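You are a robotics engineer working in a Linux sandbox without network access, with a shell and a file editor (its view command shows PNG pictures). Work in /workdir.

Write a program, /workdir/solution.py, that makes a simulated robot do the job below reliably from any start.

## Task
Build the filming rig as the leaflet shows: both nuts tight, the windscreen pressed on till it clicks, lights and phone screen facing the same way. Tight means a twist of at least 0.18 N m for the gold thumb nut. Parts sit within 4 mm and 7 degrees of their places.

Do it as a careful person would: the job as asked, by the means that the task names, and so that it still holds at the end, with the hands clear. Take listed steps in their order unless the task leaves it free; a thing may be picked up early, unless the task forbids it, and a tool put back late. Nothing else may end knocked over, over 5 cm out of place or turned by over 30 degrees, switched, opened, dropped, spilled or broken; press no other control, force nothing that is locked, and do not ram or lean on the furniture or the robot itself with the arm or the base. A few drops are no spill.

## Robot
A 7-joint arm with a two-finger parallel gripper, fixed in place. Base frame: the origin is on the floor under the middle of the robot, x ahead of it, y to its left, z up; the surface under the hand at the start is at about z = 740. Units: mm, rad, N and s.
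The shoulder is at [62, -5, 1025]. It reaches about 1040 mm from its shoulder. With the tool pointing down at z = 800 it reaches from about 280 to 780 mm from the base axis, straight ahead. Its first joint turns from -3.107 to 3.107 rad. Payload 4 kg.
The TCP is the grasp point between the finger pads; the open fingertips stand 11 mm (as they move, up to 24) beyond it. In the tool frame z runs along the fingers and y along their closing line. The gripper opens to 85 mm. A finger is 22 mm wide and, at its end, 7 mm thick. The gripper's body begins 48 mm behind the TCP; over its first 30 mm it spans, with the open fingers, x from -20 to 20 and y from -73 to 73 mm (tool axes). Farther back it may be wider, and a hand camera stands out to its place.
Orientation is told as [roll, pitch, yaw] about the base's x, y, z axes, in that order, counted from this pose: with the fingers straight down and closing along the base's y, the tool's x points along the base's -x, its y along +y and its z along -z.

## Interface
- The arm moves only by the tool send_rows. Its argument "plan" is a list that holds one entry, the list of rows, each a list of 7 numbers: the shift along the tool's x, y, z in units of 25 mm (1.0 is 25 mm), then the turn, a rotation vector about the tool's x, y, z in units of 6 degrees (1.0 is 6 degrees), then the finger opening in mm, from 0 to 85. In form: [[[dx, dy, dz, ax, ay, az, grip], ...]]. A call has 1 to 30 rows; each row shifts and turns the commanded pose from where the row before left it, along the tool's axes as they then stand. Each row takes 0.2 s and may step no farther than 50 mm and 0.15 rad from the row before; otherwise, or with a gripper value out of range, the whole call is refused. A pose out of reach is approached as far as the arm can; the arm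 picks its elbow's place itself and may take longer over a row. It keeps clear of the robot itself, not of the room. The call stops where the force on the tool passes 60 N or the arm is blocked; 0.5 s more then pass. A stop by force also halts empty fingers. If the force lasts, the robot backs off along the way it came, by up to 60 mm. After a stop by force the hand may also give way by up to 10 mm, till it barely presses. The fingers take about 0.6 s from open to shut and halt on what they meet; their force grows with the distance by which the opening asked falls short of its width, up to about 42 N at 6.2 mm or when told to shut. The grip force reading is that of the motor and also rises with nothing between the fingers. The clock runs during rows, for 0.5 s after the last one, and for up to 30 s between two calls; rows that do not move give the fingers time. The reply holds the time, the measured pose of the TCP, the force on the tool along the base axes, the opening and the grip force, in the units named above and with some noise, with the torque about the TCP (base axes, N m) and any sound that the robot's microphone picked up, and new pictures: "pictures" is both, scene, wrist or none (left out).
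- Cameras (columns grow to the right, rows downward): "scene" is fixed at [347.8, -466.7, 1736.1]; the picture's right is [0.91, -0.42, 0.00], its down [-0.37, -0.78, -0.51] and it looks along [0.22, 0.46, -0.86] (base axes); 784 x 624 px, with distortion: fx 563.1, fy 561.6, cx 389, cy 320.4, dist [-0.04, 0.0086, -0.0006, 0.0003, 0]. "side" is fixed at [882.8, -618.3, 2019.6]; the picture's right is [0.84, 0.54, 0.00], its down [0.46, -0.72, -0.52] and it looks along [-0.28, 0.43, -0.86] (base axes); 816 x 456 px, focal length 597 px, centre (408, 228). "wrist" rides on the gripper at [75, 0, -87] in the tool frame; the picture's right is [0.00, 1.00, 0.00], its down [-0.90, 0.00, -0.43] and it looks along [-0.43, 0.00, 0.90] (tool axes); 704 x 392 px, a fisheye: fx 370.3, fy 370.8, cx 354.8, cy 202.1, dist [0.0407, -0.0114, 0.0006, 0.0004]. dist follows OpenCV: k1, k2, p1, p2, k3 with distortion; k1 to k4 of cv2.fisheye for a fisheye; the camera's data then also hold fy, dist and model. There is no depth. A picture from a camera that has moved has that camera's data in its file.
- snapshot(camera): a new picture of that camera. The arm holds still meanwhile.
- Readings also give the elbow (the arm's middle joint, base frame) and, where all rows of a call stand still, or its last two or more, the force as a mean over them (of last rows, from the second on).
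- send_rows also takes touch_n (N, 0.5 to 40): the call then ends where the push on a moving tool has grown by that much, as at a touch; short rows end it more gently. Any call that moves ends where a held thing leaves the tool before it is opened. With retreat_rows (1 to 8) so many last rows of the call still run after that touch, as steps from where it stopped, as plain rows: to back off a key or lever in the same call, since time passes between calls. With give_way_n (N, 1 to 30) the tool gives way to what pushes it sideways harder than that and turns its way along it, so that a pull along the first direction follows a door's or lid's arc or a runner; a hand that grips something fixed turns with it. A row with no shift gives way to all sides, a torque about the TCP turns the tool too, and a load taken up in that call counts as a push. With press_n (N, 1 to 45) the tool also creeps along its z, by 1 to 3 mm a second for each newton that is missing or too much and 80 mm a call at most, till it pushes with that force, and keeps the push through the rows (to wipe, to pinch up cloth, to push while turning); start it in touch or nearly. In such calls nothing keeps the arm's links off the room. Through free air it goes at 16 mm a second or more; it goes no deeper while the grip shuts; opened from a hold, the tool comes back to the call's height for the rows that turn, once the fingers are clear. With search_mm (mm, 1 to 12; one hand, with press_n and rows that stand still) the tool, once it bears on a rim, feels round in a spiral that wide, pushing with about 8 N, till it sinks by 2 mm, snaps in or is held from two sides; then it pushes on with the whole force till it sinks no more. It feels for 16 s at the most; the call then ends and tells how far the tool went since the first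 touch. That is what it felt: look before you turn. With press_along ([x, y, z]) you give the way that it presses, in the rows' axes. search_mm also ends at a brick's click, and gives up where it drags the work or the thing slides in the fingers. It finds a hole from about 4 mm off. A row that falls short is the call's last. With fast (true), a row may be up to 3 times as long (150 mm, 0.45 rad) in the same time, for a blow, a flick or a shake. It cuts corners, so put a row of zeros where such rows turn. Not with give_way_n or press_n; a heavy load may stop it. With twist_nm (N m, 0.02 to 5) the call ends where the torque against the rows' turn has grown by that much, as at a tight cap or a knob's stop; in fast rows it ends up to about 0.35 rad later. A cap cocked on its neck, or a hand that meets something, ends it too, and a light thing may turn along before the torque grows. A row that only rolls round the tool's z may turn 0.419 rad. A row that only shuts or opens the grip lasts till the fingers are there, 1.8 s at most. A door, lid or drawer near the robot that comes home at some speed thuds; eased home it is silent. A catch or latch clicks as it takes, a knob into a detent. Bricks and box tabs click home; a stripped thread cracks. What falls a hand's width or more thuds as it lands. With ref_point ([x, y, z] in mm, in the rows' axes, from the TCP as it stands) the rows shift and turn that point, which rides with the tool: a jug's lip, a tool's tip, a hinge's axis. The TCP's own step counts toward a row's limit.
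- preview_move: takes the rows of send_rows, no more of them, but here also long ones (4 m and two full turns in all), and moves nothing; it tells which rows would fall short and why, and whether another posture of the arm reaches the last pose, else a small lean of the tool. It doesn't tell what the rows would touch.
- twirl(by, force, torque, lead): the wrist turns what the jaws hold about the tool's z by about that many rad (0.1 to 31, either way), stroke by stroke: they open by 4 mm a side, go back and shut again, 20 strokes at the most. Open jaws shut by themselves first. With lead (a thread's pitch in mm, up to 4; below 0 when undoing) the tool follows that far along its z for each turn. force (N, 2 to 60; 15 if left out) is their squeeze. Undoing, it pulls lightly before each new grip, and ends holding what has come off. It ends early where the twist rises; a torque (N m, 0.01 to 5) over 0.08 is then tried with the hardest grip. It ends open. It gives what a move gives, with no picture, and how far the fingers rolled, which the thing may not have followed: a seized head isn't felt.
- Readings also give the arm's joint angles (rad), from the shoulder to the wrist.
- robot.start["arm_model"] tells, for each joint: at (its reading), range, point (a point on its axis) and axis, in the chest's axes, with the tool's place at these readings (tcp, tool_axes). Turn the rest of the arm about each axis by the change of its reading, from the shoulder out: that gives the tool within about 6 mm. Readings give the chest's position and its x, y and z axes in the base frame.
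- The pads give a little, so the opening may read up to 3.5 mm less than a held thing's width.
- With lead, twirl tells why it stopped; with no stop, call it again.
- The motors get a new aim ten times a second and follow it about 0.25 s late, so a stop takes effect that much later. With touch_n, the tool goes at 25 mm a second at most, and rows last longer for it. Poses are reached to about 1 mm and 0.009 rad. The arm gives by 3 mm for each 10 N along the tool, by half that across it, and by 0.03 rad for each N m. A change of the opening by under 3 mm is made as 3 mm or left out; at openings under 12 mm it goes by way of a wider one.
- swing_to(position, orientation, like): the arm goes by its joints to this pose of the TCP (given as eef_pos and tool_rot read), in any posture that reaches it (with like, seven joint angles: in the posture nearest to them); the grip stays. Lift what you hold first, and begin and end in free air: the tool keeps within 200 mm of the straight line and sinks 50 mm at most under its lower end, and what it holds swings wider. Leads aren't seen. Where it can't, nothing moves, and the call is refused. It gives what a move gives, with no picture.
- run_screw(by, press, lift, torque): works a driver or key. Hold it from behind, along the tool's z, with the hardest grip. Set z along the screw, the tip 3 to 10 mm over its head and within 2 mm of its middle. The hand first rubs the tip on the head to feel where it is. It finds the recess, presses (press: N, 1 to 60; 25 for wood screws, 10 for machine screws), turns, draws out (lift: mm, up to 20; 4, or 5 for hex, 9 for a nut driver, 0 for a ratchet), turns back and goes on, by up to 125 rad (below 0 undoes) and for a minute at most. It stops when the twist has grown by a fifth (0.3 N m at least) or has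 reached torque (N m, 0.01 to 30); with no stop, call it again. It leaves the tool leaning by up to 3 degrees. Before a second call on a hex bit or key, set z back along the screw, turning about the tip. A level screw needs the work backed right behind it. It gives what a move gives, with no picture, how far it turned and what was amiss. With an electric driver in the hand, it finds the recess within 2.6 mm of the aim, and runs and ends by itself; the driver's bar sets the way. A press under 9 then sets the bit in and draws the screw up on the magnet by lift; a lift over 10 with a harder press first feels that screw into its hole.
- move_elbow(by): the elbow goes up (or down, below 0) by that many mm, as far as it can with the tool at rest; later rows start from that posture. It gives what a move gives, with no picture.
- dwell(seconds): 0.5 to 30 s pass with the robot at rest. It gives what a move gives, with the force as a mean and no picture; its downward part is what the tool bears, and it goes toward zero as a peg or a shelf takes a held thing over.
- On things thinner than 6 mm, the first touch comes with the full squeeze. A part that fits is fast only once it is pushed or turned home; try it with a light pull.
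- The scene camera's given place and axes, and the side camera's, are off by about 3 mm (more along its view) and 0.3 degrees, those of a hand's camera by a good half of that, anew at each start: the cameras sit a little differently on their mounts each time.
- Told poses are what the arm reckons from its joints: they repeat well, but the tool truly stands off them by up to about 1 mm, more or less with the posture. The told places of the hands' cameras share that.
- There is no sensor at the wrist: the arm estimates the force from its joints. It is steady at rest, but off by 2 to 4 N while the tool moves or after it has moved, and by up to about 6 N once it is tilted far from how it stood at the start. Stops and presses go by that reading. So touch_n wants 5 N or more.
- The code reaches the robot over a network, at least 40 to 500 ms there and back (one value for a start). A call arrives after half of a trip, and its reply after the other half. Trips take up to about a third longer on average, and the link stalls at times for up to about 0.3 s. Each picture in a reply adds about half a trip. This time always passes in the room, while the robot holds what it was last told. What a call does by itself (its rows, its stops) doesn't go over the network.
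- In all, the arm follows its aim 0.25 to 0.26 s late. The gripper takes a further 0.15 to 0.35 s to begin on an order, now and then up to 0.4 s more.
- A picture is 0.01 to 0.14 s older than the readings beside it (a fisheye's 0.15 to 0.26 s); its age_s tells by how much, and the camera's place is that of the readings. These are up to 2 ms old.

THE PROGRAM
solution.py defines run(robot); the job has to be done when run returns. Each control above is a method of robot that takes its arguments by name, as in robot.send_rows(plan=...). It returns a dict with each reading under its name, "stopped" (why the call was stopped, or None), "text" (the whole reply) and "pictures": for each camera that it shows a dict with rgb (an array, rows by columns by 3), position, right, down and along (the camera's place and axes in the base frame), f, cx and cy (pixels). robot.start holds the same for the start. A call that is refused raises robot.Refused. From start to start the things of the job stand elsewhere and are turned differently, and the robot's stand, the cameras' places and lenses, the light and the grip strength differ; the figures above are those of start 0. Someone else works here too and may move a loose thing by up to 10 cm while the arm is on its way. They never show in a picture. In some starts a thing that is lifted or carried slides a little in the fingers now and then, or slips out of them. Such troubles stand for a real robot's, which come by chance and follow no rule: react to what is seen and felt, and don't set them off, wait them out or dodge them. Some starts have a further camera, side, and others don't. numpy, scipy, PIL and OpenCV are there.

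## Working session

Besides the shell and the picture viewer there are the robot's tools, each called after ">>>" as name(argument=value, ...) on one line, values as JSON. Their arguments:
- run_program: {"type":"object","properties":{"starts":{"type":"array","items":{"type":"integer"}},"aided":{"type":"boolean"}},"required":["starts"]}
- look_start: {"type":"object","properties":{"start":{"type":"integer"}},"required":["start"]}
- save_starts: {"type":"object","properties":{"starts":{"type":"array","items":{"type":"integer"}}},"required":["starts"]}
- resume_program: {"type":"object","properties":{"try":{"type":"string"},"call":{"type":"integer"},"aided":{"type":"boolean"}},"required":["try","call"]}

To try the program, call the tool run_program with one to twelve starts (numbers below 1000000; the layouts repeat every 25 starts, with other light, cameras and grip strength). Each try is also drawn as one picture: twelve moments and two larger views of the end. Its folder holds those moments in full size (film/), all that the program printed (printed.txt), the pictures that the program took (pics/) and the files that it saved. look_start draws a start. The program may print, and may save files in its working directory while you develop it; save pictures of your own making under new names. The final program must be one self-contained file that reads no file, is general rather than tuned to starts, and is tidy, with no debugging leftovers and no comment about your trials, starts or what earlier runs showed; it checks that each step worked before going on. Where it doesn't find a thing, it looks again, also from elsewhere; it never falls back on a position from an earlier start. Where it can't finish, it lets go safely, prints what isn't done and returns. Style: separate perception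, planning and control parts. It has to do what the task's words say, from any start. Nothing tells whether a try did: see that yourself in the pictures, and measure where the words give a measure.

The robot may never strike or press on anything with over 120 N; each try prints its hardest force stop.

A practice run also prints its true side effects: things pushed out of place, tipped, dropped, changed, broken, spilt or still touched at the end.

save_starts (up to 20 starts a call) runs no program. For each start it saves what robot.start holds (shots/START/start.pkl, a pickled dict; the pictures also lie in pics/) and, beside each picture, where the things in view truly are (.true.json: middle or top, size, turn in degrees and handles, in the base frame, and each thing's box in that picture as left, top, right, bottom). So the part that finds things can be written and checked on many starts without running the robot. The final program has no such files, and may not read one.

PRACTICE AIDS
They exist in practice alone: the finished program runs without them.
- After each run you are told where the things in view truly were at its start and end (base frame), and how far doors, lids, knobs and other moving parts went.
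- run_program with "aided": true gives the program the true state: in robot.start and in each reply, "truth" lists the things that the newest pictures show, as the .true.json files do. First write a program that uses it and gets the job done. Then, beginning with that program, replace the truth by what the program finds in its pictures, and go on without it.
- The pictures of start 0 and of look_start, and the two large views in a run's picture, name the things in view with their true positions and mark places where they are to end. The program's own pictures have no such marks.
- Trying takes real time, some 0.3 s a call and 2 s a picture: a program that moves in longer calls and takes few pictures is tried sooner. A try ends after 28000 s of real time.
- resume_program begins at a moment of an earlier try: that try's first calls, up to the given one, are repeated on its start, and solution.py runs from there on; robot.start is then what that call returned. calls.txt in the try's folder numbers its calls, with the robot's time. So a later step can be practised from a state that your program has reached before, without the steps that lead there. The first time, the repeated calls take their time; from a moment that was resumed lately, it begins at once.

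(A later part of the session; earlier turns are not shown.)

>>> run_program(starts=[260,261,262,263,264,281,283], aided=true)

```text
start 260: the program ran to its end; ended at 2057 s after 560 calls; force stops 0; side effects: rig ring on the floor; picture: runs/043_start260/film.png
truly, at the start (base frame, mm): filming rig base middle [452.0, 166.0, 786.0], turned -149.0 degrees; white battery pack middle [484.0, 335.0, 752.0], turned -5.0 degrees; pink rig bar middle [665.0, 135.0, 748.0], turned -90.0 degrees; stand ring light middle [597.0, -315.0, 827.0], turned 180.0 degrees; blue phone cradle middle [711.0, -66.0, 773.0], turned -85.0 degrees; grey fill light middle [641.0, -395.0, 751.0], turned -53.0 degrees; red microphone mount middle [756.0, -208.0, 760.0], turned -67.0 degrees; black pop shield middle [597.0, -45.0, 806.0], turned 180.0 degrees; purple phone middle [587.0, 521.0, 814.0], turned -6.0 degrees; yellow light filter middle [580.0, 452.0, 780.0], turned -6.0 degrees; silver pencil microphone middle [575.0, 406.0, 797.0], turned -6.0 degrees; gold thumb nut middle [407.0, -39.0, 747.0], turned 26.0 degrees; gold thumb nut middle [524.0, -1.0, 747.0], turned -160.0 degrees; orange windscreen middle [560.0, 599.0, 760.0], turned -140.0 degrees; peg block middle [597.0, -180.0, 751.0], turned -90.0 degrees
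truly, at the end (base frame, mm): filming rig base middle [453.0, 166.0, 786.0], turned -150.0 degrees; white battery pack middle [453.0, 166.0, 766.0], turned 30.0 degrees; pink rig bar middle [453.0, 166.0, 814.0], turned -150.0 degrees; stand ring light middle [468.0, -55.0, 11.0], turned -45.0 degrees; blue phone cradle middle [453.0, 166.0, 840.0], turned -150.0 degrees; grey fill light middle [607.0, 255.0, 847.0], turned 30.0 degrees; red microphone mount middle [562.0, 212.0, 837.0], turned 30.0 degrees; black pop shield middle [597.0, -45.0, 806.0], turned 180.0 degrees; purple phone middle [587.0, 521.0, 814.0], turned -6.0 degrees; yellow light filter middle [580.0, 452.0, 780.0], turned -6.0 degrees; silver pencil microphone middle [575.0, 406.0, 797.0], turned -6.0 degrees; gold thumb nut middle [513.0, 201.0, 829.0], turned 20.0 degrees; gold thumb nut middle [392.0, 131.0, 829.0], turned -145.0 degrees; orange windscreen middle [560.0, 599.0, 760.0], turned -140.0 degrees; peg block middle [597.0, -180.0, 751.0], turned -90.0 degrees
[560] Not done: these parts are not fitted: ring light (step 5), microphone (step 6), phone (step 6), light filter (step 6), pop shield (step 7), windscreen (step 7).

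start 261: the program ran to its end; ended at 2125 s after 666 calls; force stops 0; side effects: rig cradle on the floor; picture: runs/043_start261/film.png
truly, at the start (base frame, mm): filming rig base middle [607.0, 138.0, 786.0], turned -90.0 degrees; white battery pack middle [372.0, 174.0, 752.0], turned -128.0 degrees; pink rig bar middle [715.0, 135.0, 748.0], turned -90.0 degrees; stand ring light middle [621.0, -347.0, 827.0], turned -175.0 degrees; blue phone cradle middle [452.0, -33.0, 773.0], turned -112.0 degrees; grey fill light middle [486.0, -242.0, 751.0], turned -113.0 degrees; red microphone mount middle [539.0, -8.0, 760.0], turned -109.0 degrees; black pop shield middle [598.0, -78.0, 806.0], turned -175.0 degrees; purple phone middle [649.0, 476.0, 814.0], turned -20.0 degrees; yellow light filter middle [625.0, 410.0, 780.0], turned -20.0 degrees; silver pencil microphone middle [609.0, 367.0, 797.0], turned -20.0 degrees; gold thumb nut middle [488.0, 187.0, 747.0], turned -90.0 degrees; gold thumb nut middle [799.0, -38.0, 747.0], turned -88.0 degrees; orange windscreen middle [536.0, 623.0, 760.0], turned -114.0 degrees; slotted block middle [628.0, 419.0, 752.0], turned 70.0 degrees
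truly, at the end (base frame, mm): filming rig base middle [568.0, 142.0, 786.0], turned -114.0 degrees; white battery pack middle [568.0, 142.0, 766.0], turned -114.0 degrees; pink rig bar middle [568.0, 141.0, 814.0], turned -114.0 degrees; stand ring light middle [496.0, -22.0, 887.0], turned 66.0 degrees; blue phone cradle middle [511.0, 314.0, 11.0], turned 124.0 degrees; grey fill light middle [640.0, 304.0, 847.0], turned 66.0 degrees; red microphone mount middle [629.0, 243.0, 837.0], turned 66.0 degrees; black pop shield middle [598.0, -78.0, 806.0], turned -175.0 degrees; purple phone middle [649.0, 476.0, 814.0], turned -20.0 degrees; yellow light filter middle [625.0, 410.0, 780.0], turned -20.0 degrees; silver pencil microphone middle [609.0, 367.0, 797.0], turned -20.0 degrees; gold thumb nut middle [540.0, 78.0, 829.0], turned -96.0 degrees; gold thumb nut middle [596.0, 206.0, 829.0], turned -123.0 degrees; orange windscreen middle [536.0, 623.0, 760.0], turned -114.0 degrees; peg block middle [609.0, -213.0, 751.0], turned -85.0 degrees; filming rig leaflet middle [907.0, 266.0, 873.0], turned -79.0 degrees
[666] Not done: these parts are not fitted: phone cradle (step 5), microphone (step 6), phone (step 6), light filter (step 6), pop shield (step 7), windscreen (step 7).

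start 262: the program ran to its end; ended at 2237 s after 577 calls; force stops 0; side effects: none; picture: runs/043_start262/film.png
truly, at the start (base frame, mm): filming rig base middle [616.0, 61.0, 786.0], turned -83.0 degrees; white battery pack middle [830.0, 315.0, 752.0], turned 15.0 degrees; pink rig bar middle [737.0, 110.0, 748.0], turned 88.0 degrees; stand ring light middle [654.0, -364.0, 827.0], turned -179.0 degrees; blue phone cradle middle [759.0, -284.0, 773.0], turned 120.0 degrees; grey fill light middle [455.0, -28.0, 751.0], turned 157.0 degrees; red microphone mount middle [436.0, -147.0, 760.0], turned 57.0 degrees; black pop shield middle [650.0, -94.0, 806.0], turned -179.0 degrees; purple phone middle [533.0, 328.0, 814.0], turned -32.0 degrees; yellow light filter middle [496.0, 269.0, 780.0], turned -32.0 degrees; silver pencil microphone middle [471.0, 230.0, 797.0], turned -32.0 degrees; gold thumb nut middle [543.0, -138.0, 747.0], turned 15.0 degrees; gold thumb nut middle [450.0, 76.0, 747.0], turned 147.0 degrees; orange windscreen middle [691.0, 549.0, 760.0], turned -156.0 degrees; peg block middle [652.0, -229.0, 751.0], turned -89.0 degrees
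truly, at the end (base frame, mm): filming rig base middle [601.0, 58.0, 786.0], turned -92.0 degrees; white battery pack middle [601.0, 58.0, 766.0], turned 87.0 degrees; pink rig bar middle [601.0, 58.0, 814.0], turned 88.0 degrees; stand ring light middle [558.0, -114.0, 821.0], turned 88.0 degrees; blue phone cradle middle [601.0, 58.0, 840.0], turned 88.0 degrees; grey fill light middle [609.0, 236.0, 847.0], turned 88.0 degrees; red microphone mount middle [622.0, 175.0, 837.0], turned 88.0 degrees; black pop shield middle [650.0, -94.0, 806.0], turned -179.0 degrees; purple phone middle [533.0, 328.0, 814.0], turned -32.0 degrees; yellow light filter middle [496.0, 269.0, 780.0], turned -32.0 degrees; silver pencil microphone middle [471.0, 230.0, 797.0], turned -32.0 degrees; gold thumb nut middle [604.0, 128.0, 829.0], turned -5.0 degrees; gold thumb nut middle [598.0, -12.0, 829.0], turned 136.0 degrees; orange windscreen middle [691.0, 549.0, 760.0], turned -156.0 degrees; peg block middle [652.0, -229.0, 751.0], turned -89.0 degrees; filming rig leaflet middle [931.0, -6.0, 873.0], turned -80.0 degrees
[577] Not done: these parts are not fitted: ring light (step 5), microphone (step 6), phone (step 6), light filter (step 6), pop shield (step 7), windscreen (step 7).

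start 263: the program ran to its end; ended at 2496 s after 801 calls; force stops 0; side effects: none; picture: runs/043_start263/film.png
truly, at the start (base frame, mm): filming rig base middle [485.0, 179.0, 786.0], turned 75.0 degrees; white battery pack middle [361.0, 433.0, 752.0], turned 145.0 degrees; pink rig bar middle [660.0, 106.0, 748.0], turned 92.0 degrees; stand ring light middle [594.0, -333.0, 827.0], turned -172.0 degrees; blue phone cradle middle [346.0, -124.0, 773.0], turned 80.0 degrees; grey fill light middle [421.0, -5.0, 751.0], turned 105.0 degrees; red microphone mount middle [745.0, -217.0, 760.0], turned 55.0 degrees; black pop shield middle [554.0, -66.0, 806.0], turned -172.0 degrees; purple phone middle [594.0, 552.0, 814.0], turned -3.0 degrees; yellow light filter middle [591.0, 482.0, 780.0], turned -3.0 degrees; silver pencil microphone middle [589.0, 436.0, 797.0], turned -3.0 degrees; gold thumb nut middle [506.0, 17.0, 747.0], turned -43.0 degrees; gold thumb nut middle [705.0, -131.0, 747.0], turned -104.0 degrees; orange windscreen middle [576.0, 347.0, 760.0], turned 2.0 degrees; filming rig leaflet middle [811.0, 184.0, 873.0], turned -95.0 degrees
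truly, at the end (base frame, mm): filming rig base middle [485.0, 179.0, 786.0], turned 75.0 degrees; white battery pack middle [486.0, 179.0, 766.0], turned -105.0 degrees; pink rig bar middle [485.0, 179.0, 814.0], turned 75.0 degrees; stand ring light middle [440.0, 7.0, 887.0], turned 75.0 degrees; blue phone cradle middle [485.0, 179.0, 840.0], turned 75.0 degrees; grey fill light middle [531.0, 351.0, 847.0], turned 75.0 degrees; red microphone mount middle [530.0, 289.0, 837.0], turned 75.0 degrees; black pop shield middle [554.0, -66.0, 806.0], turned -172.0 degrees; purple phone middle [443.0, 191.0, 822.0], turned 74.0 degrees; yellow light filter middle [536.0, 350.0, 876.0], turned -105.0 degrees; silver pencil microphone middle [514.0, 293.0, 889.0], turned -15.0 degrees; gold thumb nut middle [468.0, 112.0, 829.0], turned -70.0 degrees; gold thumb nut middle [503.0, 247.0, 829.0], turned -113.0 degrees; orange windscreen middle [428.0, -249.0, 760.0], turned -17.0 degrees; filming rig leaflet middle [811.0, 184.0, 873.0], turned -95.0 degrees; peg block middle [574.0, -200.0, 751.0], turned -82.0 degrees
[801] Not done: these parts are not fitted: phone (step 6), pop shield (step 7), windscreen (step 7).

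start 264: the program ran to its end; ended at 1328 s after 493 calls; force stops 0; side effects: none; picture: runs/043_start264/film.png
truly, at the start (base frame, mm): filming rig base middle [447.0, 40.0, 786.0], turned 12.0 degrees; white battery pack middle [348.0, 348.0, 752.0], turned -55.0 degrees; pink rig bar middle [665.0, 35.0, 748.0], turned -90.0 degrees; stand ring light middle [602.0, -365.0, 827.0], turned -179.0 degrees; blue phone cradle middle [480.0, -144.0, 773.0], turned -77.0 degrees; grey fill light middle [367.0, -143.0, 751.0], turned -114.0 degrees; red microphone mount middle [530.0, -314.0, 760.0], turned 94.0 degrees; black pop shield middle [598.0, -95.0, 806.0], turned -179.0 degrees; purple phone middle [714.0, 407.0, 814.0], turned -34.0 degrees; yellow light filter middle [674.0, 349.0, 780.0], turned -34.0 degrees; silver pencil microphone middle [648.0, 311.0, 797.0], turned -34.0 degrees; gold thumb nut middle [535.0, -147.0, 747.0], turned 173.0 degrees; gold thumb nut middle [728.0, -78.0, 747.0], turned 126.0 degrees; orange windscreen middle [483.0, 262.0, 760.0], turned 146.0 degrees; peg block middle [600.0, -230.0, 751.0], turned -89.0 degrees
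truly, at the end (base frame, mm): filming rig base middle [447.0, 41.0, 786.0], turned 12.0 degrees; white battery pack middle [447.0, 41.0, 766.0], turned -168.0 degrees; pink rig bar middle [447.0, 42.0, 814.0], turned 12.0 degrees; stand ring light middle [255.0, 49.0, 821.0], turned 12.0 degrees; blue phone cradle middle [447.0, 42.0, 840.0], turned 12.0 degrees; grey fill light middle [621.0, 78.0, 847.0], turned 12.0 degrees; red microphone mount middle [566.0, 51.0, 837.0], turned 12.0 degrees; black pop shield middle [598.0, -95.0, 806.0], turned -179.0 degrees; purple phone middle [714.0, 407.0, 814.0], turned -34.0 degrees; yellow light filter middle [674.0, 349.0, 780.0], turned -34.0 degrees; silver pencil microphone middle [648.0, 311.0, 797.0], turned -34.0 degrees; gold thumb nut middle [379.0, 26.0, 829.0], turned 172.0 degrees; gold thumb nut middle [516.0, 56.0, 829.0], turned 126.0 degrees; orange windscreen middle [483.0, 262.0, 760.0], turned 146.0 degrees; peg block middle [600.0, -230.0, 751.0], turned -89.0 degrees
[493] Not done: these parts are not fitted: ring light (step 5), microphone (step 6), phone (step 6), light filter (step 6), pop shield (step 7), windscreen (step 7).

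start 281: the program ran to its end; ended at 1752 s after 512 calls; force stops 0; side effects: none; picture: runs/043_start281/film.png
truly, at the start (base frame, mm): filming rig base middle [576.0, 184.0, 786.0], turned -147.0 degrees; white battery pack middle [742.0, 461.0, 752.0], turned 56.0 degrees; pink rig bar middle [758.0, 155.0, 748.0], turned 90.0 degrees; stand ring light middle [662.0, -348.0, 827.0], turned -179.0 degrees; blue phone cradle middle [572.0, -283.0, 773.0], turned 29.0 degrees; grey fill light middle [598.0, 9.0, 751.0], turned 2.0 degrees; red microphone mount middle [736.0, -147.0, 760.0], turned 15.0 degrees; black pop shield middle [660.0, -78.0, 806.0], turned -179.0 degrees; purple phone middle [545.0, 480.0, 814.0], turned 27.0 degrees; yellow light filter middle [576.0, 417.0, 780.0], turned 27.0 degrees; silver pencil microphone middle [597.0, 376.0, 797.0], turned 27.0 degrees; gold thumb nut middle [553.0, -8.0, 747.0], turned 112.0 degrees; gold thumb nut middle [441.0, -3.0, 747.0], turned 3.0 degrees; orange windscreen middle [648.0, 580.0, 760.0], turned -54.0 degrees
truly, at the end (base frame, mm): filming rig base middle [576.0, 184.0, 786.0], turned -147.0 degrees; white battery pack middle [576.0, 184.0, 766.0], turned -147.0 degrees; pink rig bar middle [576.0, 184.0, 814.0], turned -147.0 degrees; stand ring light middle [662.0, -347.0, 827.0], turned 1.0 degrees; blue phone cradle middle [576.0, 184.0, 840.0], turned 33.0 degrees; grey fill light middle [426.0, 88.0, 847.0], turned -147.0 degrees; red microphone mount middle [468.0, 133.0, 837.0], turned -147.0 degrees; black pop shield middle [660.0, -78.0, 806.0], turned -180.0 degrees; purple phone middle [545.0, 479.0, 814.0], turned 26.0 degrees; yellow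 light filter middle [575.0, 416.0, 780.0], turned 26.0 degrees; silver pencil microphone middle [596.0, 375.0, 797.0], turned 29.0 degrees; gold thumb nut middle [517.0, 146.0, 829.0], turned 100.0 degrees; gold thumb nut middle [635.0, 222.0, 829.0], turned -8.0 degrees; orange windscreen middle [648.0, 580.0, 760.0], turned -54.0 degrees; filming rig leaflet middle [933.0, 193.0, 873.0], turned -87.0 degrees; slotted block middle [571.0, 425.0, 752.0], turned 116.0 degrees
[512] Not done: these parts are not fitted: ring light (step 5), microphone (step 6), phone (step 6), light filter (step 6), pop shield (step 7), windscreen (step 7).

start 283: the program ran to its end; ended at 3355 s after 1083 calls; force stops 0; side effects: none; picture: runs/043_start283/film.png
truly, at the start (base frame, mm): filming rig base middle [438.0, 50.0, 786.0], turned -6.0 degrees; white battery pack middle [562.0, 185.0, 752.0], turned 163.0 degrees; pink rig bar middle [665.0, 85.0, 748.0], turned -90.0 degrees; stand ring light middle [558.0, -391.0, 827.0], turned 174.0 degrees; blue phone cradle middle [743.0, -226.0, 773.0], turned 114.0 degrees; grey fill light middle [603.0, -11.0, 751.0], turned 176.0 degrees; red microphone mount middle [657.0, -185.0, 760.0], turned 9.0 degrees; black pop shield middle [585.0, -122.0, 806.0], turned 174.0 degrees; purple phone middle [538.0, 504.0, 814.0], turned 6.0 degrees; yellow light filter middle [545.0, 435.0, 780.0], turned 6.0 degrees; silver pencil microphone middle [549.0, 389.0, 797.0], turned 6.0 degrees; gold thumb nut middle [578.0, 280.0, 747.0], turned 96.0 degrees; gold thumb nut middle [455.0, -217.0, 747.0], turned -174.0 degrees; orange windscreen middle [333.0, 233.0, 760.0], turned 158.0 degrees
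truly, at the end (base frame, mm): filming rig base middle [438.0, 50.0, 786.0], turned -6.0 degrees; white battery pack middle [438.0, 50.0, 766.0], turned 174.0 degrees; pink rig bar middle [437.0, 50.0, 814.0], turned 174.0 degrees; stand ring light middle [260.0, 67.0, 887.0], turned -6.0 degrees; blue phone cradle middle [437.0, 49.0, 840.0], turned 174.0 degrees; grey fill light middle [614.0, 31.0, 847.0], turned -6.0 degrees; red microphone mount middle [559.0, 24.0, 847.0], turned -6.0 degrees; black pop shield middle [556.0, -17.0, 798.0], turned 176.0 degrees; purple phone middle [437.0, 49.0, 912.0], turned -6.0 degrees; yellow light filter middle [614.0, 25.0, 876.0], turned 174.0 degrees; silver pencil microphone middle [574.0, 42.0, 895.0], turned -6.0 degrees; gold thumb nut middle [368.0, 57.0, 829.0], turned 78.0 degrees; gold thumb nut middle [507.0, 42.0, 829.0], turned 170.0 degrees; orange windscreen middle [465.0, 241.0, 760.0], turned -67.0 degrees; peg block middle [571.0, -256.0, 751.0], turned -96.0 degrees
[1083] Not done: these parts are not fitted: microphone (step 6), pop shield (step 7), windscreen (step 7).
```

```bash
cd /workdir; cp tmp/final_v33.py solution.py; for r in runs/043_*; do echo "## $r"; grep -E "DROPPED|FORCED|SHOVE|NEAR|Setback|Not done|is built|Traceback|Error|CAPPED" $r/notes.txt | sed 's/ of the fingers\.//; s/Setback: the/!/; s/[0-9.]*([0-9./]*) //; s/  */ /g' | grep -v "slipped out$" | cut -c1-95 | head -32; done
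```

```text
## runs/043_start260
[20] NEAR leaflet [1.78 4.56 3.64] tilt 0 
[113] ! fingers missed the thumb nut.
[131] NEAR thumb nut [92.09 15.19 -0.14] tilt 0 T[-0.3 0.6 -0.6] t0
[231] NEAR fill light [11.6 25.14 -0.36] tilt 90 T[-11.4 -25.3 0.6] t90
[309] DROPPED ring light
[315] NEAR ring light [ 4.79 37.38 -141.33] tilt 33 T[ 162.4 -186.7 -798. ] t90
[333] NEAR ring light [25.92 21.75 -0.04] tilt 51 T[ 89.8 -794.4 -783.9] t90
[333] NEAR ring light [ -5.34 -36.71 -0.89] tilt 51 T[ -62.6 -509. -783.1] t90
[333] NEAR ring light [-37.64 -6.5 -0.74] tilt 52 T[-335.2 -7.1 -783.1] t90
[333] NEAR ring light [0.08 0.05 0. ] tilt 51 T[ 90.6 -252.5 -784. ] t90
[341] NEAR ring light [-41.96 21.64 -0.16] tilt 51 T[ 136.6 -794.4 -783.9] t90
[341] NEAR ring light [-46.99 23.42 0.12] tilt 51 T[ -29.4 -794.5 -784. ] t90
[341] NEAR ring light [-27.91 8.28 -0.05] tilt 51 T[ 38.4 -781. -783.9] t90
[341] NEAR ring light [ 8.19 -6.96 5.35] tilt 58 T[ -86.4 -511.5 -789.3] t90
[341] Setback: no way was found to take the ring light.
[359] NEAR ring light [57.99 27.1 -0.06] tilt 51 T[ 92. -794.8 -783.9] t90
[359] NEAR ring light [-10.15 57.38 0.03] tilt 51 T[ -66.9 -548.7 -784.1] t90
[359] NEAR ring light [-0.08 -0.05 0.01] tilt 51 T[ 83.1 -259.1 -784.3] t90
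[359] NEAR ring light [-6.6 26.96 -0.02] tilt 51 T[ 91.3 -795.2 -784. ] t90
[367] NEAR ring light [-9.5 19.29 -0.02] tilt 51 T[ 139. -791.2 -784. ] t90
[367] NEAR ring light [-44.51 21.14 -0.08] tilt 51 T[ 37.2 -793.5 -784. ] t90
[367] NEAR ring light [ 0.54 8. -0.04] tilt 51 T[-279.1 -173.3 -784. ] t90
[367] NEAR ring light [-27. 20.62 0.05] tilt 51 T[ -91.2 -793.1 -783.9] t90
[373] NEAR fill light [-67.21 162.82 -76.38] tilt 90 T[ 66.8 -162.2 76. ] t0
[373] Setback: no way was found to take the ring light.
[390] NEAR ring light [43.72 19.02 -0.06] tilt 51 T[ 114.1 -791.8 -783.9] t90
[390] NEAR ring light [-70.35 20.58 -0.08] tilt 51 T[ 134.9 -793. -783.9] t90
[390] NEAR ring light [ 0.88 7.74 -0.15] tilt 51 T[ -76.5 -499.1 -783.9] t90
[390] NEAR ring light [8.75 5.02 0.06] tilt 51 T[ 83.9 -258.8 -784.2] t90
[398] NEAR ring light [-23.23 22.32 -0.11] tilt 51 T[ 131.3 -794.7 -783.9] t90
[398] NEAR ring light [-47.57 22.62 0.05] tilt 51 T[ 34.1 -795.1 -784. ] t90
[398] NEAR ring light [-73.84 24.31 0.04] tilt 51 T[ -60.3 -793.7 -784. ] t90
## runs/043_start261
[20] NEAR fill light [0. 0. 0.] tilt 90 T[ 0.1 -0.4 -1. ] t90
[231] DROPPED microphone mount
[236] NEAR microphone mount [-145.12 102.86 -144.28] tilt 90 T[ 1.6 -0.6 -1. ] t90
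[236] FORCED microphone mount takeable True True
[236] SHOVE microphone mount behind [-38.64 -40.53 0. ] 0
[250] NEAR microphone mount [-27.85 -38.79 0.15] tilt 90 T[ 1.1 -0.6 -1.4] t90
[297] NEAR fill light [ 0.54 -1.41 1.07] tilt 90 T[ 0.6 1.4 -0.9] t90
[398] NEAR phone cradle [ 118.94 84.39 -245.98] tilt 12 T[-142.7 97.9 -763.6] t91
[415] NEAR phone cradle [ 37.26 -33.2 5.55] tilt 0 T[-527.7 783.6 -762.5] t91
[415] NEAR phone cradle [-23.37 -9.17 5.57] tilt 0 T[-376. 754.5 -762.5] t91
[415] NEAR phone cradle [ 37.44 -31.61 -28.57] tilt 91 T[ -3.2 778.8 -738.9] t91
[415] NEAR phone cradle [-39.36 -30.57 -28.53] tilt 91 T[ -3.2 778.8 -738.9] t91
[423] NEAR phone cradle [ 37.26 -33.2 5.55] tilt 0 T[-527.7 783.6 -762.5] t91
[423] NEAR phone cradle [-61.37 -21.65 -0.09] tilt 180 T[-314.9 776.2 -762.4] t91
[423] NEAR phone cradle [ 1.96 0.7 -0.01] tilt 90 T[-344.8 260.9 -767.5] t91
[423] NEAR phone cradle [-65.62 -36.5 -23.14] tilt 91 T[ -7.2 783.9 -739.3] t91
[447] Setback: no way was found to take the phone cradle.
[465] NEAR phone cradle [ 25.57 -32.85 -5.01] tilt 0 T[-538.5 783.3 -762.5] t91
[465] NEAR phone cradle [ 76.37 -20.73 0.01] tilt 45 T[-485.8 766.2 -756.9] t91
[465] NEAR phone cradle [ 53.5 -22.65 -23.51] tilt 91 T[-200.6 778.7 -739. ] t91
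[465] NEAR phone cradle [ 0.02 0.5 -0.12] tilt 90 T[-344.2 264. -767.4] t91
[473] NEAR phone cradle [ 25.57 -32.85 -5.01] tilt 0 T[-538.5 783.3 -762.5] t91
[473] NEAR phone cradle [-66.15 -20.28 -23.8 ] tilt 91 T[-320. 774.6 -738.7] t91
[473] NEAR phone cradle [-60.26 -41.3 -22.86] tilt 91 T[ -7.3 783.6 -739.6] t91
[473] NEAR phone cradle [-46.38 -26.81 -17.48] tilt 91 T[-260.1 778.6 -739.4] t91
[479] Setback: no way was found to take the phone cradle.
[496] NEAR phone cradle [-57.1 -23.9 -23.56] tilt 91 T[-318.7 778.9 -738.9] t91
[496] NEAR phone cradle [ 27.35 -36.91 10.56] tilt 90 T[-521.3 779.1 -767.5] t91
[496] NEAR phone cradle [ 55.62 -16.8 -23.5 ] tilt 91 T[-216. 778.6 -739. ] t91
[496] NEAR phone cradle [-66.57 -28.63 -17.66] tilt 91 T[ -14.6 778.8 -739.3] t91
[504] NEAR phone cradle [-57.02 -25.55 -5.58] tilt 45 T[-332.1 780.5 -756.9] t91
[504] NEAR phone cradle [ 8.16 -37.75 -5.01] tilt 0 T[-525.8 784.2 -762.5] t91
## runs/043_start262
[20] NEAR fill light [-0. 0. 0.] tilt 90 T[-0. 0.4 1.4] t90
[182] NEAR fill light [-0.31 0.55 0.9 ] tilt 90 T[ 0.3 -0.2 0.5] t90
[184] NEAR fill light [-0.02 -0.57 -0.49] tilt 90 T[0.2 0.6 1.5] t90
[203] ! fill light sits badly in the fingers.
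[236] NEAR fill light [1.11 0.59 0.46] tilt 0 T[-0.3 -0.6 0. ] t0
[245] NEAR fill light [ 3.77 5.64 -0.25] tilt 0 T[-3. -5.7 0.7] t0
[247] NEAR fill light [-0.46 0.14 0.55] tilt 0 T[-0.1 -0. 0.5] t0
[321] DROPPED ring light
[327] NEAR ring light [ -1.21 5.07 -155.31] tilt 51 T[ 2.5 -10.2 26. ] t0
[345] NEAR ring light [17.47 15.57 13.73] tilt 60 T[ -8.3 -23.8 12.2] t0
[345] NEAR ring light [20.19 36.3 -0.03] tilt 51 T[ 82.1 -424. 26.1] t0
[345] NEAR ring light [-27.44 12.49 -3.32] tilt 58 T[-23.8 70.1 29.3] t0
[345] NEAR ring light [ 1.37 18.08 -0.05] tilt 51 T[ 188.4 -802.7 26. ] t0
[353] NEAR ring light [15.98 20.48 24.6 ] tilt 54 T[ -3.8 -11.9 1.3] t0
[353] FORCED ring light takeable True True
[353] SHOVE ring light behind [-17.77 53.11 0. ] 25
[358] NEAR ring light [3.95 2.28 2.51] tilt 55 T[ -7.7 -14.2 -1.2] t0
[363] NEAR ring light [-28.92 2.98 -23.25] tilt 50 T[ 21.2 -17.2 22. ] t0
[363] ! ring light is not where it should be.
[369] NEAR ring light [ 1. -0.16 4.43] tilt 11 T[ -8.7 -14. -5.7] t0
[387] NEAR ring light [17.14 15.55 13.7 ] tilt 62 T[ -8.2 -23.5 12.2] t0
[387] NEAR ring light [10.96 17. 18.59] tilt 52 T[ 90.6 -404.9 7.5] t0
[387] NEAR ring light [-27.55 35.92 -3.26] tilt 58 T[-23.5 68.2 29.1] t0
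[387] NEAR ring light [-3.08 -1.56 2.36] tilt 60 T[-54. 223.5 23.6] t0
[395] NEAR ring light [22.38 14.27 -0.4 ] tilt 51 T[-10.8 -7.5 26. ] t0
[395] NEAR ring light [11.23 24.48 -0.02] tilt 51 T[ 178.9 -804.7 26. ] t0
[395] NEAR ring light [ -3.18 -11.8 0.46] tilt 51 T[ 106.1 -374.5 25.5] t0
[395] NEAR ring light [-35.26 61.57 -0.97] tilt 52 T[-19.8 36.3 27. ] t0
[395] Setback: no way was found to take the ring light.
[413] NEAR ring light [18.55 15.28 13.64] tilt 62 T[ -8.4 -23.5 12.2] t0
[413] NEAR ring light [15.21 26.33 -1.32] tilt 59 T[ 86.8 -414.5 27.4] t0
[413] NEAR ring light [-37.05 62.17 2.52] tilt 55 T[-14.2 19.7 23.5] t0
## runs/043_start263
[59] NEAR windscreen [ -0.56 -0.07 -27.11] tilt 0 T[ 1.1 1. -0.9] t0
[209] DROPPED microphone mount
[215] NEAR microphone mount [ 78.91 53.61 -140.85] tilt 90 T[-0.2 0.6 -0.2] t90
[215] FORCED microphone mount takeable True True
[215] SHOVE microphone mount behind [-27.94 -48.53 0. ] 0
[230] NEAR microphone mount [-25.86 -40.87 0.1 ] tilt 90 T[ 0.5 0.6 -0.4] t90
[277] NEAR fill light [ 0.76 0.38 -0.09] tilt 0 T[0.4 0.5 0.6] t0
[394] DROPPED phone
[400] NEAR phone [ 31.76 -178.5 -198.22] tilt 123 T[-42.9 181.6 31. ] t0
[417] NEAR phone [0.07 0.01 0. ] tilt 90 T[161.1 583.3 77.5] t0
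[417] NEAR phone [-0.75 0.01 0.02] tilt 90 T[-160.3 619.5 77.4] t0
[417] NEAR phone [-17.66 -0.1 -0.11] tilt 90 T[-63.8 618.8 77.2] t0
[417] NEAR phone [ 0.01 -0.01 0. ] tilt 90 T[ 126. -500.1 77.8] t0
[425] NEAR phone [-0.01 -0.01 -0.01] tilt 90 T[129.5 617.2 77.9] t0
[425] NEAR phone [31.53 55.01 37.31] tilt 82 T[-164.7 565.3 40.2] t0
[425] NEAR phone [-14.54 -0.14 -0.14] tilt 90 T[-302.1 620.1 77.8] t0
[425] NEAR phone [-60.51 55.4 37.83] tilt 84 T[-169.5 564.8 39.8] t0
[441] DROPPED light filter
[448] NEAR light filter [ -22.47 15.53 -226.94] tilt 90 T[-0.1 0.2 -1.1] t90
[466] NEAR phone [-0.01 -0. 0. ] tilt 90 T[160.8 583.5 77.5] t0
[466] NEAR phone [3.63 0.04 0.06] tilt 90 T[-103.2 618.9 77.1] t0
[466] NEAR phone [-3.64 44.43 25.15] tilt 99 T[-159.6 574.8 52.1] t0
[466] NEAR phone [-62.92 34. 0.5 ] tilt 90 T[160.8 583.5 77.5] t0
[474] NEAR rig [-0.07 -0.07 0.16] tilt 1 T[ 4.3 17.3 -39.5] t0
[474] NEAR phone [0.39 0.02 0. ] tilt 90 T[160.8 583.5 77.5] t0
[474] NEAR phone [17.97 56.96 39.16] tilt 97 T[-179.6 563.3 38.4] t0
[474] NEAR phone [11.52 0.08 0.09] tilt 90 T[-306.1 620.1 77.6] t0
[474] NEAR phone [-20.79 0.02 0.06] tilt 90 T[-57.2 620.3 77.7] t0
[474] FORCED light filter takeable True True
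[474] SHOVE light filter top [-118.05 44.05 0. ] 25
[494] NEAR light filter [-117.32 44.68 0.22] tilt 90 T[ 0.5 0.8 -0.9] t90
[508] ! fingers missed the light filter.
## runs/043_start264
[26] NEAR fill light [ 0.3 -0.88 1.14] tilt 90 T[ 0.6 -1.6 1.7] t90
[246] DROPPED ring light
[251] NEAR ring light [ -18.54 -19.89 -153.27] tilt 51 T[12.1 15.5 26.2] t0
[264] ! arm was stopped on its way.
[278] ! arm was stopped on its way.
[292] ! arm was stopped on its way.
[306] ! arm was stopped on its way.
[320] ! arm was stopped on its way.
[334] ! arm was stopped on its way.
[348] ! arm was stopped on its way.
[362] ! arm was stopped on its way.
[376] ! arm was stopped on its way.
[390] ! arm was stopped on its way.
[404] ! arm was stopped on its way.
[422] ! arm was stopped on its way.
[436] ! arm was stopped on its way.
[450] ! arm was stopped on its way.
[464] ! arm was stopped on its way.
[478] ! arm was stopped on its way.
[492] ! arm was stopped on its way.
[493] Not done: these parts are not fitted: ring light (step 5), microphone (step 6), phone (st
## runs/043_start281
[20] NEAR fill light [-0.01 -0. -0. ] tilt 90 T[ 1.8 -1.7 0.5] t90
[25] NEAR fill light [ 2.39 -32.36 0.07] tilt 90 T[-0.6 30.7 0.4] t90
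[27] NEAR fill light [-0.1 -0.08 -0.44] tilt 90 T[ 0.8 -0.3 1.5] t90
[31] ! fingers missed the fill light.
[50] NEAR thumb nut [-26. 0.58 -0.27] tilt 0 T[ 0.7 -1.2 0.1] t0
[59] NEAR fill light [-1.02 0.91 0.86] tilt 90 T[-0.2 -1.4 0.9] t90
[61] NEAR fill light [0.09 0.26 0.57] tilt 90 T[ 0.4 -1. 2. ] t90
[306] DROPPED ring light
[311] NEAR ring light [ -39.2 134.11 -198.68] tilt 90 T[ 0.4 -0.9 2. ] t90
[311] FORCED ring light takeable False True
[311] SHOVE ring light top [55.79 4.9 0. ] 25
[316] NEAR ring light [-21.42 22.24 0.8 ] tilt 90 T[ 21.8 -23.1 1.2] t90
[316] SHOVE ring light top [55.54 7.18 0. ] 25
[320] NEAR ring light [4.06 4.02 0.12] tilt 90 T[ 17.8 -27.2 1.1] t90
[320] SHOVE ring light behind [55.51 -7.39 0. ] 25
[335] NEAR ring light [ 26.45 -24.55 -0.26] tilt 90 T[-0.1 -1. 2.2] t90
[335] SHOVE ring light top [45.99 31.95 0. ] 45
[352] NEAR ring light [43.32 23.81 -0.31] tilt 90 T[ 0.5 -0.3 2. ] t90
[389] NEAR ring light [-31.13 46.4 -0.1 ] tilt 90 T[-17.8 -17.9 1.7] t90
[395] NEAR ring light [-14.33 -18.03 -0.08] tilt 90 T[-3.4 0.1 1.8] t90
[395] ! ring light is not where it should be.
[401] NEAR ring light [-18.94 -17.68 -0.05] tilt 90 T[ 1.2 -0.2 1.8] t90
[432] ! ring light sits badly in the fingers.
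[467] NEAR fill light [ 194.4 -153.32 -67.39] tilt 86 T[-193.8 152.1 67.8] t0
[467] Setback: no way was found to take the ring light.
[489] NEAR fill light [ 192.08 -168.3 -75.43] tilt 90 T[-191.4 167.1 76. ] t0
[489] Setback: no way was found to take the ring light.
[511] NEAR fill light [ 190.64 -150.4 -62.38] tilt 83 T[-190. 149.2 62.9] t0
[512] Not done: these parts are not fitted: ring light (step 5), microphone (step 6), phone (st
## runs/043_start283
[25] NEAR fill light [-0.51 -0.5 -0.01] tilt 90 T[0.9 0.3 0.6] t90
[27] NEAR fill light [1.53 0.09 0.57] tilt 90 T[-0.6 0.4 0.8] t90
[166] DROPPED microphone mount
[172] NEAR microphone mount [ -12.71 0.26 -140.91] tilt 32 T[0.6 1.3 0. ] t32
[172] FORCED microphone mount takeable True True
[172] SHOVE microphone mount behind [ 46.42 -31.33 0. ] 25
[189] NEAR microphone mount [49.21 -5.15 -6.58] tilt 90 T[ 0. 0.8 -0.3] t90
[193] NEAR fill light [ 2.17 -1.94 -0.35] tilt 0 T[ 0. -0.2 0.8] t0
[195] NEAR fill light [-0.06 -0.12 0.04] tilt 0 T[-0.1 -0.1 1.2] t0
[263] SHOVE microphone mount behind [-74.02 52.94 0. ] 45
[281] NEAR microphone mount [-55.75 40.69 0.23] tilt 90 T[0.5 0.4 0.3] t90
[412] DROPPED light filter
[418] NEAR light filter [ -11.06 -34.37 -228.3 ] tilt 90 T[ 0.2 0. -1. ] t90
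[418] FORCED light filter takeable True False
[422] NEAR light filter [-0.38 0.35 -0.37] tilt 90 T[ 0.6 -0.3 -0.6] t90
[430] ! fingers missed the light filter.
[457] NEAR rig [-112.95 -46.39 0.86] tilt 0 T[129.7 45.2 -46.6] t0
[457] SHOVE light filter top [-113.64 -54.42 0. ] 45
[461] NEAR light filter [-0.52 -0.29 0.15] tilt 90 T[ 0.8 0.2 -0.5] t90
[478] NEAR light filter [-115.13 -54.53 0.68] tilt 90 T[ 0.5 0.3 -0.7] t90
[529] DROPPED pop shield
[535] NEAR pop shield [ 20.05 38.51 -199.27] tilt 71 T[-18.6 -33.6 41.8] t4
[553] NEAR pop shield [-14.15 1.74 -0. ] tilt 92 T[-203.1 -692. 54.2] t4
[553] NEAR pop shield [70.44 -7.42 0.01] tilt 92 T[-143.4 -690.8 54.3] t4
[553] NEAR pop shield [2.16 1.46 0. ] tilt 92 T[-478.1 316.2 54.2] t4
[553] NEAR pop shield [ 5.04 10.38 -0.04] tilt 92 T[-453.7 -381.4 54.3] t4
[561] NEAR rig [32.46 -3.63 -0.01] tilt 0 T[-16. 2.5 -45.8] t0
[561] NEAR pop shield [-13.87 1.8 -0. ] tilt 92 T[-203.4 -692.1 54.2] t4
[561] NEAR pop shield [66.75 1.4 0.02] tilt 92 T[-203.5 -692.2 54.2] t4
[561] NEAR pop shield [2.16 1.46 0. ] tilt 92 T[-478.1 316.2 54.2] t4
[561] NEAR pop shield [23.82 14.94 0.03] tilt 92 T[-478.9 -397.9 54.3] t4
[576] DROPPED windscreen
```

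```bash
cd /workdir
echo "# 264"; sed -n '/DROPPED ring/,+12p' runs/043_start264/notes.txt | cut -c1-110; cat dev/calls.py | head -5 | cut -c1-160; python3 dev/calls.py 043_start264 252-266 | cut -c1-200; echo "# 261"; grep -B9 -m1 "cradle slipped" runs/043_start261/notes.txt | cut -c1-120
```

```text
# 264
[246] DROPPED ring light
[246] Setback: the ring light slipped out of the fingers.
[251]   NEAR ring light 0.12(0.17/0.72/247) [ -18.54  -19.89 -153.27] tilt 51  T[12.1 15.5 26.2] t0
[251] REVIEW
[259] REFUSED swing_to it found no way there; nothing moved
[264] Setback: the arm was stopped on its way.
[264] REVIEW
[273] REFUSED swing_to it found no way there; nothing moved
[278] Setback: the arm was stopped on its way.
[278] REVIEW
[287] REFUSED swing_to it found no way there; nothing moved
[292] Setback: the arm was stopped on its way.
[292] REVIEW
import sys,pickle,numpy as np
np.set_printoptions(precision=2,suppress=True,linewidth=200)
L=pickle.load(open(f'/workdir/runs/{sys.argv[1]}/log.pkl','rb'))['log']
known=('time','eef_pos','tool_rot','ft_force','ft_torque','grip_width','grip_force','joint angles','elbow','chest position','chest axes','mean force')
for spec in sys.argv[2:]:
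252 rows4  t 966.8 [342.1, -13.9, 1056.7] F [-2.2, -0.1, -3.0] T [0.03, -0.26, -0.15] w 85.1 q [-0.08 -0.06 -0.02  1.88 -0.01  1.31  0.32] joints allow a turn about the tool's z of: [3.316, -2.793]
253 swing_to  t 969.6 [334.2, 232.4, 1056.5] F [-2.6, -1.2, -1.3] T [0.29, -0.31, -0.37] w 85.1 q [ 0.68 -0.22 -0.01  2.15 -0.02  0.67  0.02] 
254 rows2 pictures=wrist t 970.8 [334.4, 232.2, 1056.6] F [-2.68, -1.18, -1.35] T [0.3, -0.3, -0.36] w 85.1 q [ 0.68 -0.22 -0.01  2.15 -0.02  0.67  0.02] joints allow a turn about the tool's z of: [3.
255 swing_to  t 973.2 [414.2, 64.1, 1056.2] F [-3.3, -0.3, -2.1] T [0.1, -0.33, -0.29] w 85.1 q [ 0.19 -0.22  0.02  2.15 -0.02  0.68  0.03] 
256 rows2 pictures=wrist t 974.4 [414.1, 64.3, 1056.2] F [-3.2, -0.31, -2.11] T [0.1, -0.33, -0.29] w 85.1 q [ 0.19 -0.22  0.02  2.15 -0.01  0.67  0.02] joints allow a turn about the tool's z of: [1.9
257 swing_to  t 976.8 [398.8, -121.5, 1056.0] F [-1.1, 0.3, -1.3] T [-0.11, 0.23, -0.4] w 85.1 q [-0.33 -0.22  0.02  2.15 -0.01  0.67  0.02] 
258 rows2 pictures=wrist t 978.0 [398.9, -121.2, 1056.3] F [-1.05, 0.23, -1.28] T [-0.1, 0.24, -0.4] w 85.1 q [-0.33 -0.22  0.02  2.15 -0.    0.67  0.01] joints allow a turn about the tool's z of: [1.
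259 swing_to {'like': [-0.87, -0.22, 0.0, 2.15, 0.0, 0.67, -0.0]} it found no way there; nothing moved
260 rows7  t 980.6 [293.5, -274.1, 1056.8] F [-0.8, -0.6, -1.3] T [0.0, 0.15, -0.22] w 85.1 q [-0.54 -0.23  0.26  2.16  0.14  0.68 -0.14] joints allow a turn about the tool's z of: [0.0, -0.524]
261 rows2 pictures=wrist t 981.8 [293.6, -274.4, 1055.6] F [-0.92, -0.83, -1.39] T [0.03, 0.13, -0.15] w 85.1 q [-0.54 -0.23  0.26  2.16  0.14  0.68 -0.15] joints allow a turn about the tool's z of: [
262 rows2  t 982.9 [293.6, -274.3, 1076.6] F [-1.8, -2.0, -2.6] T [0.12, -0.07, -0.25] w 85.1 q [-0.5  -0.26  0.28  2.11  0.16  0.76 -0.17] out of reach, approached as far as the arm can: row 1 (row 1
263 rows2  t 983.9 [293.5, -274.4, 1076.9] F [-1.8, -2.0, -3.0] T [0.07, -0.08, -0.22] w 85.1 q [-0.5  -0.26  0.28  2.1   0.16  0.76 -0.16] out of reach, approached as far as the arm can: row 1 (row 1
264 rows1  t 984.9 [293.5, -274.4, 1076.9] F [-1.8, -2.0, -3.0] T [0.07, -0.08, -0.22] w 85.1 q [-0.5  -0.26  0.28  2.1   0.16  0.76 -0.16] out of reach, approached as far as the arm can: row 1 (row 1
265 swing_to  t 986.9 [418.9, -29.5, 1076.8] F [-0.5, -1.8, -1.3] T [0.19, 0.0, -0.24] w 85.1 q [-0.11 -0.24 -0.01  2.1  -0.02  0.75  0.03] 
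266 swing_to  t 989.9 [333.9, 232.1, 1077.0] F [-3.0, -2.6, -0.5] T [0.33, -0.37, -0.2] w 85.1 q [ 0.71 -0.24  0.01  2.1   0.01  0.74  0.  ] 
# 261
[374]   learn [-0.52 -0.31 -0.  ] [0.33 0.   0.46]  T[-0.5 -0.8 -1.6] t0
[378]   load SLIP [0.21 0.02 6.14] [-0.1  -0.03 -0.2 ]  T[ 0.1 -0.9 -2.4] t1
[378]   host bar 0.78(0.80/1.00/212) [ 1.68 -0.39  0.08] [ 0.02 -0.   -0.05]  T[-0.2 -1.2 -3.1] t0
[382]   SHOWN [0.07 0.11 6.84] [-0.28  0.13 -0.43]  T[-0.  -1.8 -1.5] t55
[385]   load SLIP [-3.27  0.01  2.67] [-0.05 -3.17  0.13]  T[-0.3 -0.2 -1.7] t3
[385]   host bar 0.78(0.79/1.00/416) [ 0.1   0.01 -0.07] [0.02 0.09 0.01]  T[-0.3 -1.2 -3. ] t0
[389]   SHOWN [-1.73  0.06  7.22] [-0.07 -2.52 -0.05]  T[-0.7 -0.8 -0.8] t54
[391] SOUND thud, thud, thud
[392] SOUND thud
[392] Setback: the phone cradle slipped out of the fingers.
```

```bash
cd /workdir; wc -l src/* solution.py; ls runs | tail -20; cat dev/build.sh
```

```text
    13 src/00_head.py
   277 src/10_geometry.py
   281 src/20_parts.py
   270 src/30_camera.py
   240 src/40_finding.py
   169 src/45_world.py
    85 src/47_closeup.py
   162 src/48_load.py
    62 src/50_kinematics.py
   203 src/55_space.py
   193 src/60_grasps.py
   315 src/65_steps.py
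   129 src/70_arm.py
   361 src/75_worker.py
   219 src/80_fitting.py
   139 src/90_job.py
  3069 solution.py
  6187 total
040_start248
040_start249
040_start250
040_start251
040_start252
041_start253
041_start254
041_start255
041_start256
041_start257
041_start258
041_start259
042_start258
043_start260
043_start261
043_start262
043_start263
043_start264
043_start281
043_start283
#!/bin/bash
# usage: build.sh final | build.sh STOP [RUN SEAT]
cd /workdir
if [ "$1" = final ]; then cat src/*.py > solution.py; else
cat src/*.py dev/rec.py $EXTRA > solution.py
python3 - "$@" >> solution.py <<'P'
import sys,pickle,base64
print('STOP =',sys.argv[1]); s=None
if len(sys.argv)>2:
    k=sys.argv[3]; n,s=pickle.load(open(f'runs/{sys.argv[2]}/log.pkl','rb'))['states'][int(k) if k.isdigit() else k]; s=base64.b64encode(pickle.dumps(s)); print('resume at own call',n,file=sys.stderr)
print('STATE =',s)
P
fi
python3 -c "import solution" && wc -l solution.py
```

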